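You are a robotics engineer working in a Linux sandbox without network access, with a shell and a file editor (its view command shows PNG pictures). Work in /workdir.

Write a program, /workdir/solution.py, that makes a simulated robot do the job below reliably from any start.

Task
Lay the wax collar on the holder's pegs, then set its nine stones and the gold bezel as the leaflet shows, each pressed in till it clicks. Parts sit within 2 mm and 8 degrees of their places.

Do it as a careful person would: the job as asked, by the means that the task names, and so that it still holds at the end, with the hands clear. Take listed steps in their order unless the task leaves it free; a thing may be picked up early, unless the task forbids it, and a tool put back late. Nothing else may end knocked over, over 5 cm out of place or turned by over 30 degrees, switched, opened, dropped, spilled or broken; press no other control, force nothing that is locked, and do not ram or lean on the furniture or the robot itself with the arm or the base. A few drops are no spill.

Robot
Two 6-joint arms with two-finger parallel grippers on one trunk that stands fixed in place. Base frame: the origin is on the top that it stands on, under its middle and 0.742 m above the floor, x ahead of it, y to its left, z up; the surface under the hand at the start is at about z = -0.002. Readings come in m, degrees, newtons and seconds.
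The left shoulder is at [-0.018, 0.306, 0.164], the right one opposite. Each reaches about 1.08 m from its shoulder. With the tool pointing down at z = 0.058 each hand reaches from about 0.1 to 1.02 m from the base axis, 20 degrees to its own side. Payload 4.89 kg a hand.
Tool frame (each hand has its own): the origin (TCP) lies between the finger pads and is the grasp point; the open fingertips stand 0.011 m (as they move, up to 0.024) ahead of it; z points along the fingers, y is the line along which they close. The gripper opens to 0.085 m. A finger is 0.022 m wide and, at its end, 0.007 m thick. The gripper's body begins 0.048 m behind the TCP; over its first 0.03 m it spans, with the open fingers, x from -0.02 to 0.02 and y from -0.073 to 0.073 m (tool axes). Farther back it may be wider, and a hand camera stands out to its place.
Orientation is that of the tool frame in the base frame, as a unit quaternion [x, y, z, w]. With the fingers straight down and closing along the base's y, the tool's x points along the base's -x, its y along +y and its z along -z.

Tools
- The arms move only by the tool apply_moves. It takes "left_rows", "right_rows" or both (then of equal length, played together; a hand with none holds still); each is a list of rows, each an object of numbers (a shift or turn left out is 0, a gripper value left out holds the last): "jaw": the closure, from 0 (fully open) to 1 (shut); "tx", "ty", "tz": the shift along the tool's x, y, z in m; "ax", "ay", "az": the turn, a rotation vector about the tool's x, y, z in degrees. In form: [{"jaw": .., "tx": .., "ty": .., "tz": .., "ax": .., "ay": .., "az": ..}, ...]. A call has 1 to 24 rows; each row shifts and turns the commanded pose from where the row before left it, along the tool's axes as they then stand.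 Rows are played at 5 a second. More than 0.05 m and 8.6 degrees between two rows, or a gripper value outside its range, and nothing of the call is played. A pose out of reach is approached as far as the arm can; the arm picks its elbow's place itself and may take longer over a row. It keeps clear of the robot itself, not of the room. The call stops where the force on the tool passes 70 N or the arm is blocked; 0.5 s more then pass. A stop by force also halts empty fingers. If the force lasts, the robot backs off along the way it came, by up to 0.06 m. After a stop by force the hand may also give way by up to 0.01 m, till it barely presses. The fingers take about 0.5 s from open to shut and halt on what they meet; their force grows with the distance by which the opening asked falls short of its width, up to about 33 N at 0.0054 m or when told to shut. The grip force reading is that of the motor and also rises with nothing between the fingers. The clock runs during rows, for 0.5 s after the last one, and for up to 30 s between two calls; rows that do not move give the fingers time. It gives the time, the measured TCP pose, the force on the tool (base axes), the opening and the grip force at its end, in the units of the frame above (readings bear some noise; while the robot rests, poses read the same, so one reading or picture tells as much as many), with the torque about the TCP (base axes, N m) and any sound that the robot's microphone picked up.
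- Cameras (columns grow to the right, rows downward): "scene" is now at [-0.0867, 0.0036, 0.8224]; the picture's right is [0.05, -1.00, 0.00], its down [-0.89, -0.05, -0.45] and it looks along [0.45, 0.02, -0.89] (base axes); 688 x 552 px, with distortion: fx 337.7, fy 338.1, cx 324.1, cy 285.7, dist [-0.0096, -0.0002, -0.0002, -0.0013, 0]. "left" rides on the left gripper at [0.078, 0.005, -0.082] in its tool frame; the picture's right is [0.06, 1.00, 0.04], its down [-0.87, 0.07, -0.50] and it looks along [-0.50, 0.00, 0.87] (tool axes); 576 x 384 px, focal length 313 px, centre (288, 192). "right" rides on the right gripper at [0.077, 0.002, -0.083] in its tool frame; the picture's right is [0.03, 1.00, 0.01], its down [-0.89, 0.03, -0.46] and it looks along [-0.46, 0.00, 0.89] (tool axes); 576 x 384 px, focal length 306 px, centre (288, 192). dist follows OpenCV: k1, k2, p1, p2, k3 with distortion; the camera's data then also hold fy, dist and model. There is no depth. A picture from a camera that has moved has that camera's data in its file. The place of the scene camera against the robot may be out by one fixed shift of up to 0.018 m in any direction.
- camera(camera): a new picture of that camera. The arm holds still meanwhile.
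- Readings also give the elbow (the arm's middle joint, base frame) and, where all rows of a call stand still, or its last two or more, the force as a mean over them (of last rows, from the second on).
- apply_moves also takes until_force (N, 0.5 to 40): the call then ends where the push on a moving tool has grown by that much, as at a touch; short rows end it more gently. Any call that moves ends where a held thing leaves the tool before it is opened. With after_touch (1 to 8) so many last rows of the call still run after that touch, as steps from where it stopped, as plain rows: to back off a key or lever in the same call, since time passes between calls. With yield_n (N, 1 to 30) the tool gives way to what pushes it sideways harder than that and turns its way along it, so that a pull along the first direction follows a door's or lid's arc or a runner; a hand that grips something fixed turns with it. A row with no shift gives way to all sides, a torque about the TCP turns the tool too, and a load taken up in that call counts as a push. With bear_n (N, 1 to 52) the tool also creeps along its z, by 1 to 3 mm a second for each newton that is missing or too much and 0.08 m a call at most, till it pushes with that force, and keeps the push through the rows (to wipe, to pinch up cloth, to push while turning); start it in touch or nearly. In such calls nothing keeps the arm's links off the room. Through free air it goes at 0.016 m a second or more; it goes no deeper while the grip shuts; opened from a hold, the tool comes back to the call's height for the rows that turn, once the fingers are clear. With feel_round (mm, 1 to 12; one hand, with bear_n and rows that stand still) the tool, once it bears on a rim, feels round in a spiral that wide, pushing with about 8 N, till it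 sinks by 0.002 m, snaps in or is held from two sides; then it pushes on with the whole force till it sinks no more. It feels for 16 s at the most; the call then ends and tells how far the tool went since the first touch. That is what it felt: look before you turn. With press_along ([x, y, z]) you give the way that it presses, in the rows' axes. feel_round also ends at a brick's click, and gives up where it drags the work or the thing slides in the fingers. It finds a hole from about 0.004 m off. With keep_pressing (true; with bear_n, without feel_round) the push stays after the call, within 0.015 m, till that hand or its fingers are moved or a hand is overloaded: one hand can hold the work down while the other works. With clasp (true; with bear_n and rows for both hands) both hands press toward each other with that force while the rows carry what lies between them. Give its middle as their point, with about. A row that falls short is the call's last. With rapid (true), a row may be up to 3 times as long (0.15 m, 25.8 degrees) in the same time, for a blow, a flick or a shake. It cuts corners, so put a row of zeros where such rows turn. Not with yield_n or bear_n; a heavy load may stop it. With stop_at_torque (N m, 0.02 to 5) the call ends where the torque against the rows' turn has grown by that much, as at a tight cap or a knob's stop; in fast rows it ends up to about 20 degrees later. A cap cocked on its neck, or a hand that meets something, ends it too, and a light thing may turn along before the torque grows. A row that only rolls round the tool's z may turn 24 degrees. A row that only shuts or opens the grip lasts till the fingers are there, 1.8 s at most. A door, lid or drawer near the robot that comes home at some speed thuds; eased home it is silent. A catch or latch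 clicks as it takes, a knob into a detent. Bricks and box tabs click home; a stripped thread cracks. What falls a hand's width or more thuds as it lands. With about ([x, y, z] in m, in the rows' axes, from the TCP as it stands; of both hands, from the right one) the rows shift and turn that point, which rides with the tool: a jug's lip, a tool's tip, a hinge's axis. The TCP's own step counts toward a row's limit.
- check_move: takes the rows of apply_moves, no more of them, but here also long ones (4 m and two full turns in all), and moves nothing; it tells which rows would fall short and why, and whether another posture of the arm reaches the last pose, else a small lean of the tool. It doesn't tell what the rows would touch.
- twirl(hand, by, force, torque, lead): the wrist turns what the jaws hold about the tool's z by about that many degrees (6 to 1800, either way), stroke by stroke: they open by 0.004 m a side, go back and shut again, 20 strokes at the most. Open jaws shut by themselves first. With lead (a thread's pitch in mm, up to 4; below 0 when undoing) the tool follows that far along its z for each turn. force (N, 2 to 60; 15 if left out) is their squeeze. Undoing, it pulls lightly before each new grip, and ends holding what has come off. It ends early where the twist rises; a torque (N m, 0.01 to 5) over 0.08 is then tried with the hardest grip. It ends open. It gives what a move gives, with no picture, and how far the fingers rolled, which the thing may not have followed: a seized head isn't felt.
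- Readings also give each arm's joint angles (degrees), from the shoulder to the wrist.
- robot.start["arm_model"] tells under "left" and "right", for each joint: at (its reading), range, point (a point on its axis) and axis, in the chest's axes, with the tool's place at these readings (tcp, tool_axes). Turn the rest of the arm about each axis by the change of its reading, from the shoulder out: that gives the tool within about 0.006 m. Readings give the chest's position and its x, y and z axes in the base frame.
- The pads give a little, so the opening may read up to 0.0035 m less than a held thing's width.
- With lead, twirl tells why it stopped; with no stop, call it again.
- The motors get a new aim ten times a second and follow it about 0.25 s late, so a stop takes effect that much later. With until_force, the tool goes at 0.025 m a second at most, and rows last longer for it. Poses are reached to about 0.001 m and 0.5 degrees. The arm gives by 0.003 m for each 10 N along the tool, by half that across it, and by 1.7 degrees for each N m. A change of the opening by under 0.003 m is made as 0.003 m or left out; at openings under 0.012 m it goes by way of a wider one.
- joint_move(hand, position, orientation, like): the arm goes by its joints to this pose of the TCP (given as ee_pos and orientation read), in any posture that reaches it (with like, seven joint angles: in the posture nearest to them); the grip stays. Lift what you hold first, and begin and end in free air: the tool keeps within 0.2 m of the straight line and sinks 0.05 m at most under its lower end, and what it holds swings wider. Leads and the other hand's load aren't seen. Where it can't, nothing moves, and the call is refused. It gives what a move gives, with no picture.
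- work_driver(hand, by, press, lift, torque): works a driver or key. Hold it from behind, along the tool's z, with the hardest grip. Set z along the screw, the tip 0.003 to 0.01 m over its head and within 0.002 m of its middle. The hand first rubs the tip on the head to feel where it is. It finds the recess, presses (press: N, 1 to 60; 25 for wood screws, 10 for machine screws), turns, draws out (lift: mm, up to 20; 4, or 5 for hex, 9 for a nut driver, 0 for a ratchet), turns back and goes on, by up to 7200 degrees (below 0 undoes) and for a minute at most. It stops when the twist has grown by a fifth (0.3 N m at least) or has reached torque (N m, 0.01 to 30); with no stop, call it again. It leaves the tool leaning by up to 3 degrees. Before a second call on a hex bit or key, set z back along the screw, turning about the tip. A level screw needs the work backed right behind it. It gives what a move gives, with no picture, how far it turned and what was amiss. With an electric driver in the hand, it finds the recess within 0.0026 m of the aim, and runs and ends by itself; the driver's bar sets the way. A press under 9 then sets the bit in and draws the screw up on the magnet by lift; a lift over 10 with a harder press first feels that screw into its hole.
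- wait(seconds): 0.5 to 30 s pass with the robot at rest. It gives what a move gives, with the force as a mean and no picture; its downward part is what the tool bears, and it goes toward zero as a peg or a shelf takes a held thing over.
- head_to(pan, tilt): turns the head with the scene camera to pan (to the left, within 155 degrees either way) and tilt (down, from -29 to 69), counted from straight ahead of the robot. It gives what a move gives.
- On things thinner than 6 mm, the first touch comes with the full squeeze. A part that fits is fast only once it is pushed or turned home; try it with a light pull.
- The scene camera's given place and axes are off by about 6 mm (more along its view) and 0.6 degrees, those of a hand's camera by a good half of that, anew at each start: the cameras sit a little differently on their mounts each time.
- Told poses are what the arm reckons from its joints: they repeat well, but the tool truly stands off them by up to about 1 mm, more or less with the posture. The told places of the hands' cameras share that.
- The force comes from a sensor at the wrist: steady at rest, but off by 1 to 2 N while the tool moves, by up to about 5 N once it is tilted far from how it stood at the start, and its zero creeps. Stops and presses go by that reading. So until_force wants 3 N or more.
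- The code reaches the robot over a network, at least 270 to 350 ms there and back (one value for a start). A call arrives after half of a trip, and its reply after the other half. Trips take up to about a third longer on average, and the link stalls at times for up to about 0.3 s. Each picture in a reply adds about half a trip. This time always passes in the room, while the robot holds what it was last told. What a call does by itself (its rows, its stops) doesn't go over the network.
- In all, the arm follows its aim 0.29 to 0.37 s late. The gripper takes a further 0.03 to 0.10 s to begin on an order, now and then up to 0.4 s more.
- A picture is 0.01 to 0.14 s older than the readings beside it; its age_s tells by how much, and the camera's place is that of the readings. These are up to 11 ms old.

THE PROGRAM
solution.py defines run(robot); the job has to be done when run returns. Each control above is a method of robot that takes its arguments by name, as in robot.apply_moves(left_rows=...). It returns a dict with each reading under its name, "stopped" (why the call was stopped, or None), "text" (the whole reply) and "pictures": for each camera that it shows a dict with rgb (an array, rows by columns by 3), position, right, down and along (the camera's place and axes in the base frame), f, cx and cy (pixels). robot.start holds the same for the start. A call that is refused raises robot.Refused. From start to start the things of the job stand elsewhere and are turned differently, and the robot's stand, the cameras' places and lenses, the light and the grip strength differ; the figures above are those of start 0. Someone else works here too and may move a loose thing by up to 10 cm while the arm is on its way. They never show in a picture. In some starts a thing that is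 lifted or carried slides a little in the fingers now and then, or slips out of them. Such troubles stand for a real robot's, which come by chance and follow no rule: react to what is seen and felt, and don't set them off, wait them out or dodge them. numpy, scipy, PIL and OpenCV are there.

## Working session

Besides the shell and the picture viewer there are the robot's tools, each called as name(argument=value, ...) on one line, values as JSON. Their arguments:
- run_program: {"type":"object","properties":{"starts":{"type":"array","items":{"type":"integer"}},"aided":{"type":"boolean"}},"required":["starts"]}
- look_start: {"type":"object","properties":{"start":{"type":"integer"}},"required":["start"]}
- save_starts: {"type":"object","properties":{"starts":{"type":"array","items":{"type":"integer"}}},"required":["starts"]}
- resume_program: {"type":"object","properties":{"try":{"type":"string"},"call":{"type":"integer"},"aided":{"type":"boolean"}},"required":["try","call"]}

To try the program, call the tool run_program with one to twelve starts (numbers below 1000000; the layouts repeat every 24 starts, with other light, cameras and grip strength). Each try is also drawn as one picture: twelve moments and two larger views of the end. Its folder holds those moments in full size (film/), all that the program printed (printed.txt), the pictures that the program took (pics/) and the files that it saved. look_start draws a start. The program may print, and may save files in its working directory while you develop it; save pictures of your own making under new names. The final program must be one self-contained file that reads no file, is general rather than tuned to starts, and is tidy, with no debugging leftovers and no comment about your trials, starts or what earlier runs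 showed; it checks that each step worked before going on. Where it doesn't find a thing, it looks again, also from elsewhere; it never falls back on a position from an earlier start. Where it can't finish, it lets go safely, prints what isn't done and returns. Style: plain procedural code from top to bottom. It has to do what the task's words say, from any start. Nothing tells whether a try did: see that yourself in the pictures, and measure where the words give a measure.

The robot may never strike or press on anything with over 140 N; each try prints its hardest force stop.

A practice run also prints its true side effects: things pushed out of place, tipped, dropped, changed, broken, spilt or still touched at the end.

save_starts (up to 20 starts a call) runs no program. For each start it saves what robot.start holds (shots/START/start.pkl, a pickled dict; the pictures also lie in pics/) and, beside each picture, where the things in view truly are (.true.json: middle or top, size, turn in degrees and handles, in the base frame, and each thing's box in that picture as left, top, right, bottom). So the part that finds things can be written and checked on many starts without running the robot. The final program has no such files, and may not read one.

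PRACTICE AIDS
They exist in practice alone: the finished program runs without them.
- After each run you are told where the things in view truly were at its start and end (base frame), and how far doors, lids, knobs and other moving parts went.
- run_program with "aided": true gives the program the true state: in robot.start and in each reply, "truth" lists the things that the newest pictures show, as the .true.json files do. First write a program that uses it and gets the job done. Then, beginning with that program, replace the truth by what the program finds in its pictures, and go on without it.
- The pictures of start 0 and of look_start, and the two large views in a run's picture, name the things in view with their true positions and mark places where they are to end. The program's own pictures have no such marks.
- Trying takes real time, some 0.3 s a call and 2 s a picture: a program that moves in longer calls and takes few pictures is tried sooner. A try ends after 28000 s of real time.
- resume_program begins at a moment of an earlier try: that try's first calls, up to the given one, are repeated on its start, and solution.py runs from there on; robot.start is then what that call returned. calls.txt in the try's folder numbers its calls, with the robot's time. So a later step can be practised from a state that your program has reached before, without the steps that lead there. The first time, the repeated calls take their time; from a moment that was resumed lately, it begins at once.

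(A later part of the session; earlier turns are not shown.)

View /workdir/view/a.png

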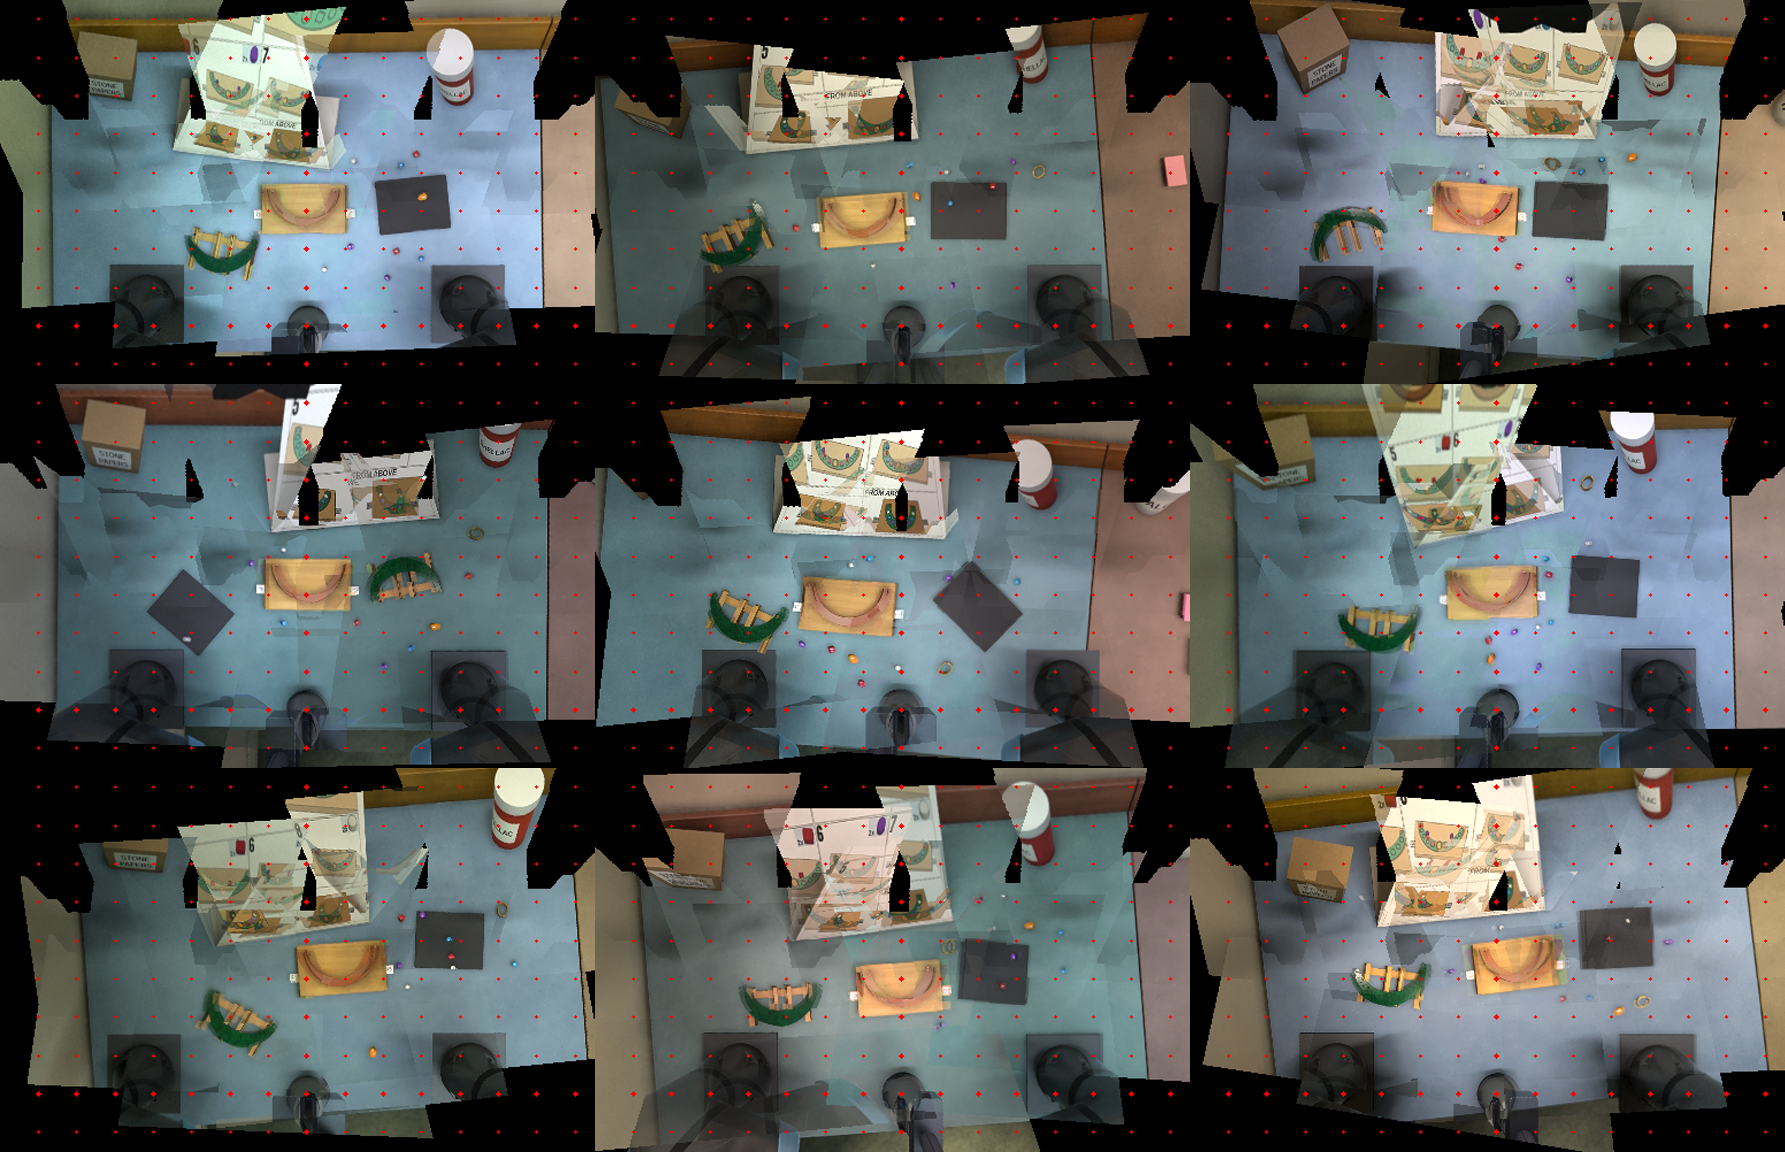

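```bash
cd /workdir && ls . dev runs | head -120 && cat dev/base.py && cat dev/eh.py
```

```text
.:
dev
pics
runs
shots
solution.py
start0
view

dev:
ba.pkl
ba.py
ba2.py
ba3.pkl
ba3.py
ba4.pkl
ba4.py
ba5.py
ba6.py
ba7.py
base.py
e1.py
e2.py
e3.py
e4.py
eh.py
geo.py
mont.py
show.py
stack0.0015.npy
stack0.npy
sv.py
t1.py
t2.py
t3.py
t4.py
t5.py
t6.py
t7.py
t8.py

runs:
003_start3
004_start0
005_start0
005_start24
005_start48
006_start0
006_start1
006_start10
006_start11
006_start2
006_start3
006_start4
006_start5
006_start6
006_start7
006_start8
006_start9
007_start12
007_start13
007_start14
007_start15
007_start16
007_start17
007_start18
007_start19
007_start20
007_start21
007_start22
007_start23
008_start0
009_start0
010_start0
011_start0
012_start0
013_start0
014_start0
015_start0
016_start0
017_start0
018_start0
019_start0
import numpy as np, cv2, pickle, time, json
from scipy.spatial.transform import Rotation as Rot

S = {}
LOG = []

def down(yaw=0.0, pitch=0.0):
    return Rot.from_euler('z', yaw, degrees=True).as_matrix() @ np.diag([-1., 1, -1]) @ Rot.from_euler('y', pitch, degrees=True).as_matrix()

def pose(h):
    r = S['r']
    return np.array(r[h + '_ee_pos']), Rot.from_quat(r[h + '_orientation']).as_matrix()

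def brief(h, tag=''):
    r = S['r']
    print(tag, 't', r['clock'], r[h + '_ee_pos'], r[h + '_orientation'], 'F', r[h + '_ft_force'], 'T', r[h + '_wrist_torque'], 'open', r[h + '_opening'], r[h + '_gripper_force'], 'q', r[h + '_joint angles'], r['stopped'], r.get('sound'), list(r['pictures']))

def rows_to(h, p, R, jaw=None, step=0.045, turn=8.0):
    p0, R0 = pose(h)
    rv = Rot.from_matrix(R0.T @ R).as_rotvec()
    n = int(max(1, np.ceil(np.linalg.norm(p - p0) / step), np.ceil(np.degrees(np.linalg.norm(rv)) / turn)))
    rows = []
    for i in range(n):
        Ri = R0 @ Rot.from_rotvec(rv * i / n).as_matrix()
        t = Ri.T @ (p - p0) / n
        a = np.degrees(rv) / n
        row = dict(tx=float(t[0]), ty=float(t[1]), tz=float(t[2]), ax=float(a[0]), ay=float(a[1]), az=float(a[2]))
        if jaw is not None: row['jaw'] = jaw
        rows.append(row)
    return rows

def go(h, p, R, jaw=None, step=0.045, turn=8.0, **kw):
    rows = rows_to(h, np.array(p, float), R, jaw, step, turn)
    for i in range(0, len(rows), 24):
        S['r'] = S['robot'].apply_moves(**{h + '_rows': rows[i:i + 24]}, **kw)
        if S['r']['stopped']: break
    brief(h, 'go %s' % np.round(p, 4))
    return S['r']

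def mv(h, rows, **kw):
    S['r'] = S['robot'].apply_moves(**{h + '_rows': rows}, **kw)
    brief(h, 'mv')
    return S['r']

def shot(c, tag=''):
    r = S['robot'].camera(camera=c)
    LOG.append((tag, c, r, {k: v for k, v in S['r'].items() if k != 'pictures'}))
    return r

def finish():
    pickle.dump(LOG, open('log.pkl', 'wb'))

def mount(h):
    st = S['robot'].start if 'st' not in S else S['st']
    p = st['pictures'][h]
    R = Rot.from_quat(st[h + '_orientation']).as_matrix()
    return R.T @ (np.array(p['position']) - st[h + '_ee_pos']), R.T @ np.array([p['right'], p['down'], p['along']]).T

def look_at(h, P, yaw, pitch, d, tag='', v=-0.15, roll=0, jaw=None):
    c, Rc = mount(h)
    R = down(yaw, pitch) @ Rot.from_euler('x', roll, degrees=True).as_matrix()
    p = np.array(P) - R @ (c + d * Rc @ np.array([0, v, 1]))
    go(h, p, R, jaw=jaw)
    return shot(h, tag)

def W(pose,P):
    return (Rot.from_euler('z',pose[3],degrees=True).apply(P)+pose[:3])*1e-3
COL=np.array([251.7,224.0,15.4,-86.4]);HOL=np.array([359.7,12.7,25.7,-89.27])
def J(op): return 1-op/0.0853
KEYS=set()
def brief(h,tag=''):
    r=S['r'];p,R=pose(h)
    if not KEYS: KEYS.update(r)
    print(tag,(p*1e3).round(1),Rot.from_matrix(R@np.diag([-1,1,-1])).as_euler('ZYX',degrees=True).round(1),'F',r[h+'_ft_force'],'T',r[h+'_wrist_torque'],'op',r[h+'_opening'],r[h+'_gripper_force'],(r['stopped'] or '')[:70],{k:r[k] for k in r if k not in KEYS and 'allow' not in k and 'stopped' not in k},r['text'].split('clock')[0][:300])

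def mount(h):
    return np.array([0.077,0.002,-0.083]),np.array([[0.03,1,0.01],[-0.89,0.03,-0.46],[-0.46,0,0.89]]).T
AIM={}
def go(h,p,R,jaw=None,step=0.045,turn=8.0,**kw):
    m,M=pose(h);p=np.array(p,float)
    p0,R0=AIM.get(h,(m,M))
    if np.linalg.norm(S['r'][h+'_ft_force'])<2.5:
        p0=np.clip(p0,m-.0007,m+.0007);R0=M@Rot.from_rotvec(np.clip(Rot.from_matrix(M.T@R0).as_rotvec(),-.006,.006)).as_matrix()
    rv = Rot.from_matrix(R0.T @ R).as_rotvec()
    n = int(max(1, np.ceil(np.linalg.norm(p - p0) / step), np.ceil(np.degrees(np.linalg.norm(rv)) / turn)))
    rows = []
    for i in range(n):
        t = (R0 @ Rot.from_rotvec(rv * i / n).as_matrix()).T @ (p - p0) / n
        rows.append(dict(zip(('tx','ty','tz','ax','ay','az'),map(float,np.r_[t,np.degrees(rv) / n]))))
        if jaw is not None: rows[-1]['jaw'] = jaw
    for i in range(0, len(rows), 24):
        S['r'] = S['robot'].apply_moves(**{h + '_rows': rows[i:i + 24]}, **kw)
        if S['r']['stopped']: break
    AIM[h]=(p,R)
    if S['r']['stopped']: AIM[h]=(np.r_[p[:2],pose(h)[0][2]],R)
    brief(h,'go %s'%(p*1e3).round(1))
    return S['r']
def truth(n):
    print([(t['centre'],t['yaw'],t['tilt'],t['foot_top_z']) for t in LOG[-1][2]['truth'] if t['name'].startswith(n)])
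def brief(h,tag=''):
    r=S['r'];p,R=pose(h)
    extra=[l[:110] for l in r['text'].split('\n') if not l.startswith(('left','right','chest','clock','head'))]
    print(tag,(p*1e3).round(1),Rot.from_matrix(R@np.diag([-1,1,-1])).as_euler('ZYX',degrees=True).round(1),'F',r[h+'_ft_force'],'op',r[h+'_opening'],r[h+'_gripper_force'],*extra)
def pick(h,p,yaw,w,lift=3.5):
    R=down(yaw);p=np.array(p)+[0,0,.0238+lift/1e3]
    go(h,p+[0,0,.06],R,jaw=J(w+.016));go(h,p+[0,0,.012],R,step=.02)
    go(h,p,R,step=.003);shot(h,'at')
    mv(h,[dict(jaw=1)]);shot(h,'shut')
    go(h,p+[0,0,.06],R,step=.02)
def go(h,p,R,jaw=None,step=0.045,turn=8.0,quiet=False,**kw):
    m,M=pose(h);p=np.array(p,float)
    p0,R0=AIM.get(h,(m,M))
    rv = Rot.from_matrix(R0.T @ R).as_rotvec()
    n = int(max(1, np.ceil(np.linalg.norm(p - p0) / step), np.ceil(np.degrees(np.linalg.norm(rv)) / turn)))
    rows = []
    for i in range(n):
        t = (R0 @ Rot.from_rotvec(rv * i / n).as_matrix()).T @ (p - p0) / n
        rows.append(dict(zip(('tx','ty','tz','ax','ay','az'),map(float,np.r_[t,np.degrees(rv) / n]))))
        if jaw is not None: rows[-1]['jaw'] = jaw
    rows+=[{},{}]
    for i in range(0, len(rows), 24):
        S['r'] = S['robot'].apply_moves(**{h + '_rows': rows[i:i + 24]}, **kw)
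        if S['r']['stopped']: break
    AIM[h]=(p,R);m,M=pose(h)
    if S['r']['stopped']: AIM[h]=(np.r_[p[:2],m[2]],R)
    elif np.linalg.norm(S['r'][h+'_ft_force'])<1.5:
        d=Rot.from_matrix(M.T@R).as_rotvec()
        AIM[h]=(m+np.clip(.6*(p-m),-.0003,.0003),M@Rot.from_rotvec(np.clip(.8*d,-.004,.004)).as_matrix())
    if not quiet: brief(h,'go %s'%(p*1e3).round(1))
    return S['r']
```

```bash
cd /workdir && cat dev/geo.py dev/sv.py dev/mont.py dev/show.py && cat dev/ba.py
```

```text
import numpy as np, cv2, pickle
from scipy.spatial.transform import Rotation as Rot
from mont import mont
def load(run):
    L=pickle.load(open(f'/workdir/runs/{run}/log.pkl','rb'))
    V=[]
    for tag,c,r,st in L:
        if tag=='start': continue
        p=r['pictures'][c]
        R=np.array([p['right'],p['down'],p['along']]).T
        u,_,vt=np.linalg.svd(R);R=u@vt
        v=dict(tag=tag,h=c,rgb=p['rgb'],R=R,c=np.array(p['position']),f=p['f'],cx=p['cx'],cy=p['cy'])
        if c!='scene':
            v.update(tp=np.array(st[c+'_ee_pos']),tR=Rot.from_quat(st[c+'_orientation']).as_matrix(),op=st[c+'_opening'],q=st[c+'_joint angles'])
        V.append(v)
    return V
def proj(v,P):
    q=(np.asarray(P)-v['c'])@v['R']
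    return q[...,:2]/q[...,2:]*v['f']+[v['cx'],v['cy']]
def rect(v,z,x0,y0,w,h,res,yaw=0):
    a,b=np.meshgrid((np.arange(int(w/res))-w/res/2)*res,(np.arange(int(h/res))-h/res/2)*res)
    c,s=np.cos(np.radians(yaw)),np.sin(np.radians(yaw))
    b=-b
    P=np.dstack([x0+c*a-s*b,y0+s*a+c*b,np.full_like(a,z)])
    uv=proj(v,P).astype(np.float32)-0.5
    return cv2.remap(v['rgb'],uv[...,0],uv[...,1],cv2.INTER_CUBIC)[...,::-1].copy()
def grid(im,res,step=0.01):
    h,w=im.shape[:2]
    for k in range(-30,31):
        for j in range(-30,31):
            x=int(w/2+k*step/res);y=int(h/2+j*step/res)
            cv2.circle(im,(x,y),3 if k%5==0 and j%5==0 else 1,(0,0,255) if k==0 or j==0 else (255,255,255),-1)
    return im
from geo import *
import json,glob
np.set_printoptions(suppress=True,linewidth=200)
def runname(s): return f'006_start{s}' if s<12 else f'007_start{s}'
def truths(s):
    T={}
    for tag,c,r,st in pickle.load(open(f'../runs/{runname(s)}/log.pkl','rb')):
        for t in r.get('truth',[]): T[t['name']+str(t['centre'])]=t
    return list(T.values())
if __name__=='__main__':
    ims=[]
    for s in range(24):
        V=load(runname(s))
        if s<2: print([(v['h'],v.get('tp')) for v in V])
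        ims.append(V[0 if s%2 else 4]['rgb'][...,::-1])
    mont(ims,'../view/a.png',5,.68,labels=list(range(24)))
import cv2, numpy as np, sys
def mont(files,out,cols=3,scale=1.0,crop=None,labels=None):
    ims=[]
    for i,f in enumerate(files):
        im=cv2.imread(f) if isinstance(f,str) else f.copy()
        if crop: im=im[crop[1]:crop[3],crop[0]:crop[2]]
        im=cv2.resize(im,None,fx=scale,fy=scale,interpolation=cv2.INTER_CUBIC if scale>1 else cv2.INTER_AREA)
        if labels: cv2.putText(im,str(labels[i]),(5,20),0,0.6,(0,255,255),2)
        ims.append(im)
    H=max(i.shape[0] for i in ims);W=max(i.shape[1] for i in ims)
    ims=[cv2.copyMakeBorder(i,0,H-i.shape[0],0,W-i.shape[1],0) for i in ims]
    while len(ims)%cols: ims.append(np.zeros_like(ims[0]))
    cv2.imwrite(out,np.vstack([np.hstack(ims[i:i+cols]) for i in range(0,len(ims),cols)]))
import sys
from geo import *
V=[v for v in load(sys.argv[1]) if v['h']!='scene']
if len(sys.argv)>2: V=eval('V[%s]'%sys.argv[2])
crop=eval(sys.argv[3]) if len(sys.argv)>3 else None
mont([v['rgb'][...,::-1] for v in V],'../view/a.png',int(sys.argv[5]) if len(sys.argv)>5 else 3,float(sys.argv[4]) if len(sys.argv)>4 else 1.0,crop=crop,labels=[v['tag'] for v in V])
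from geo import *
from scipy.optimize import least_squares
from scipy.ndimage import gaussian_filter1d
def rz(a):
    c,s=np.cos(a),np.sin(a);return np.array([[c,-s,0],[s,c,0],[0,0,1]])
def fixview(v,m):
    w=dict(v);w['c']=v['c']+v['R']@m[:3]*1e-3;w['R']=v['R']@Rot.from_rotvec(np.radians(m[3:6])).as_matrix()
    if len(m)>6: w['f']=v['f']*(1+m[6]/100)
    return w
def sample(img,uv):
    uv=(uv-0.5).astype(np.float32)
    return cv2.remap(img,uv[...,0],uv[...,1],cv2.INTER_LINEAR,borderMode=cv2.BORDER_REPLICATE)
def search(feat,u,n,reach,sig=1.5):
    s=np.arange(-reach-2,reach+2.01,0.5)
    t=np.c_[-n[:,1],n[:,0]]
    prof=sum(sample(feat,u[:,None]+k*t[:,None]+s[None,:,None]*n[:,None]) for k in (-1.5,-.5,.5,1.5))/4
    g=-gaussian_filter1d(prof,sig,axis=1,order=1,mode='nearest')*2
    if g.ndim==3: g=np.linalg.norm(g,axis=2)
    i=np.argmax(g[:,4:-4],1)+4;k=np.arange(len(u))
    a,b,c=g[k,i-1],g[k,i],g[k,i+1]
    ok=(b>=a)&(b>=c)
    d=s[i]+0.25*(a-c)/np.minimum(a-2*b+c,-1e-9)
    return np.where(ok,d,0),np.where(ok,b,0)
def finger_mask(v,grow=0.004):
    m=np.zeros(v['rgb'].shape[:2],np.uint8)
    o=v['op']/2;tip=0.024-0.013*(v['op']/0.085)**2.5
    for sg in(1,-1):
        for y0,y1,z0,z1,x in((o,o+0.009,-0.03,tip,0.011),(o,o+0.016,-0.05,tip-0.015,0.011),(o,o+0.03,-0.06,tip-0.036,0.014),(o,0.073,-0.07,tip-0.05,0.02)):
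            P=np.array([[a,sg*b,c] for a in(-x-grow,x+grow) for b in(y0-grow,y1+grow) for c in(z0,z1+grow)])
            cv2.fillConvexPoly(m,cv2.convexHull(proj(v,P@v['tR'].T+v['tp']).astype(np.int32)),1)
    return m
def sil(xy,nrm,ztop,zbot,cam):
    facing=((cam[:2]-xy)*nrm).sum(1)>0
    return np.c_[xy,np.where(facing,zbot,ztop)]
def line(a,b,n):
    a,b=np.array(a,float),np.array(b,float);t=(np.arange(n)+.5)/n*.9+.05
    d=(b-a)/np.linalg.norm(b-a)
    return a+t[:,None]*(b-a),np.tile([d[1],-d[0]],(n,1))
def holder(sh):
    ri,ro,an,hb,w,y0,y1,th=sh
    an=np.radians(an);ph=np.linspace(-an*.98,an*.98,50);e=np.c_[np.sin(ph),-np.cos(ph)]
    E=lambda a:np.array([np.sin(a),-np.cos(a)])
    parts=[(ro*e,e),(ri*e,-e),line(ro*E(an),ri*E(an),4),line(ri*E(-an),ro*E(-an),4)]
    bed=[np.vstack([p[k] for p in parts]) for k in(0,1)]
    parts=[line((-w,y0),(w,y0),30),line((w,y0),(w,y1),20),line((w,y1),(-w,y1),30),line((-w,y1),(-w,y0),20)]
    bd=[np.vstack([p[k] for p in parts]) for k in(0,1)]
    n0,n1=len(bed[0]),len(bd[0])
    return np.vstack([bed[0],bd[0]]),np.vstack([bed[1],bd[1]]),np.r_[np.zeros(n0),np.full(n1,-hb)],np.r_[np.full(n0,-hb),np.full(n1,-hb-th)],np.r_[np.zeros(n0),np.ones(n1)]
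def world(P,pose): return (P@rz(np.radians(pose[3])).T+pose[:3])*1e-3
def local(c,pose): return (c*1e3-pose[:3])@rz(np.radians(pose[3]))
def measure(v,model,pose,reach,feats,thr):
    xy,nr,zt,zb,grp=model
    facing=((local(v['c'],pose)[:2]-xy)*nr).sum(1)>0
    P=np.c_[xy,np.where(facing,zb,zt)]
    u=proj(v,world(P,pose));t=proj(v,world(P+.1*np.c_[-nr[:,1],nr[:,0],0*zt],pose))-u
    t/=np.linalg.norm(t,axis=1)[:,None];n=np.c_[-t[:,1],t[:,0]]
    ok=(u[:,0]>5)&(u[:,0]<571)&(u[:,1]>5)&(u[:,1]<379)
    ui=np.clip(u.astype(int),0,[575,383]);ok&=v['mask'][ui[:,1],ui[:,0]]==0
    d=np.zeros(len(u));g=d.copy()
    for k,f in enumerate(feats):
        m=grp==k
        if m.any(): d[m],g[m]=search(f,u[m],n[m],reach)
    ok&=g>thr
    return ok,facing,u+d[:,None]*n,n
if __name__=='__main__':
  out={}
  for run in('005_start0','005_start24','005_start48'):
    V=[v for v in load(run) if v['tag']=='holder']
    for v in V:
        v['mask']=finger_mask(v);im=v['rgb'].astype(np.float32)
        v['feats']=[im[...,0]*.75-im[...,1]+.25*im[...,2],im[...,0]*.5+0*im[...,1]-im[...,2]*.7]
    x=np.r_[74,93,85,12,110,-110,20,17, 357,15,35,-90,np.zeros(14)]
    for it,reach in enumerate((14,10,6,4,3,2,2)):
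        mo=lambda x,v:fixview(v,x[12:19] if v['h']=='left' else x[19:26])
        M=[measure(mo(x,v),holder(x[:8]),x[8:12],reach,v['feats'],1.) for v in V]
        def res(x,split=False):
            xy,nr,zt,zb,_=holder(x[:8]);r=[]
            for v,(ok,fa,e,n) in zip(V,M):
                u=proj(mo(x,v),world(np.c_[xy,np.where(fa,zb,zt)],x[8:12]))
                r.append(((u-e)*n).sum(1)[ok])
            if split: return r
            return np.concatenate(r+[x[12:]/np.tile([3,3,3,.4,.4,.4,1 if it>5 else .0001],2)*.3])
        x=least_squares(res,x,loss='soft_l1',f_scale=.3).x
        if it>=5:
            print(run,x[:12].round(2),'\n  ',x[12:19].round(2),x[19:].round(2),np.median(abs(res(x))).round(3))
        if it==5: out[run]=x.copy()
    x=out[run];xy,nr,zt,zb,_=holder(x[:8])
    for v,(ok,fa,e,n) in zip(V,M):
        f=lambda p:((proj(mo(x,v),world(np.c_[xy,np.where(fa,zb,zt)],x[8:12]+p))-e)*n).sum(1)[ok]
        p=least_squares(f,np.zeros(4),loss='soft_l1',f_scale=.3).x
        if run.endswith('48'): print(v['h'],ok.sum(),p.round(2),np.median(abs(f(p))).round(3))
  pickle.dump(out,open('ba.pkl','wb'))
```

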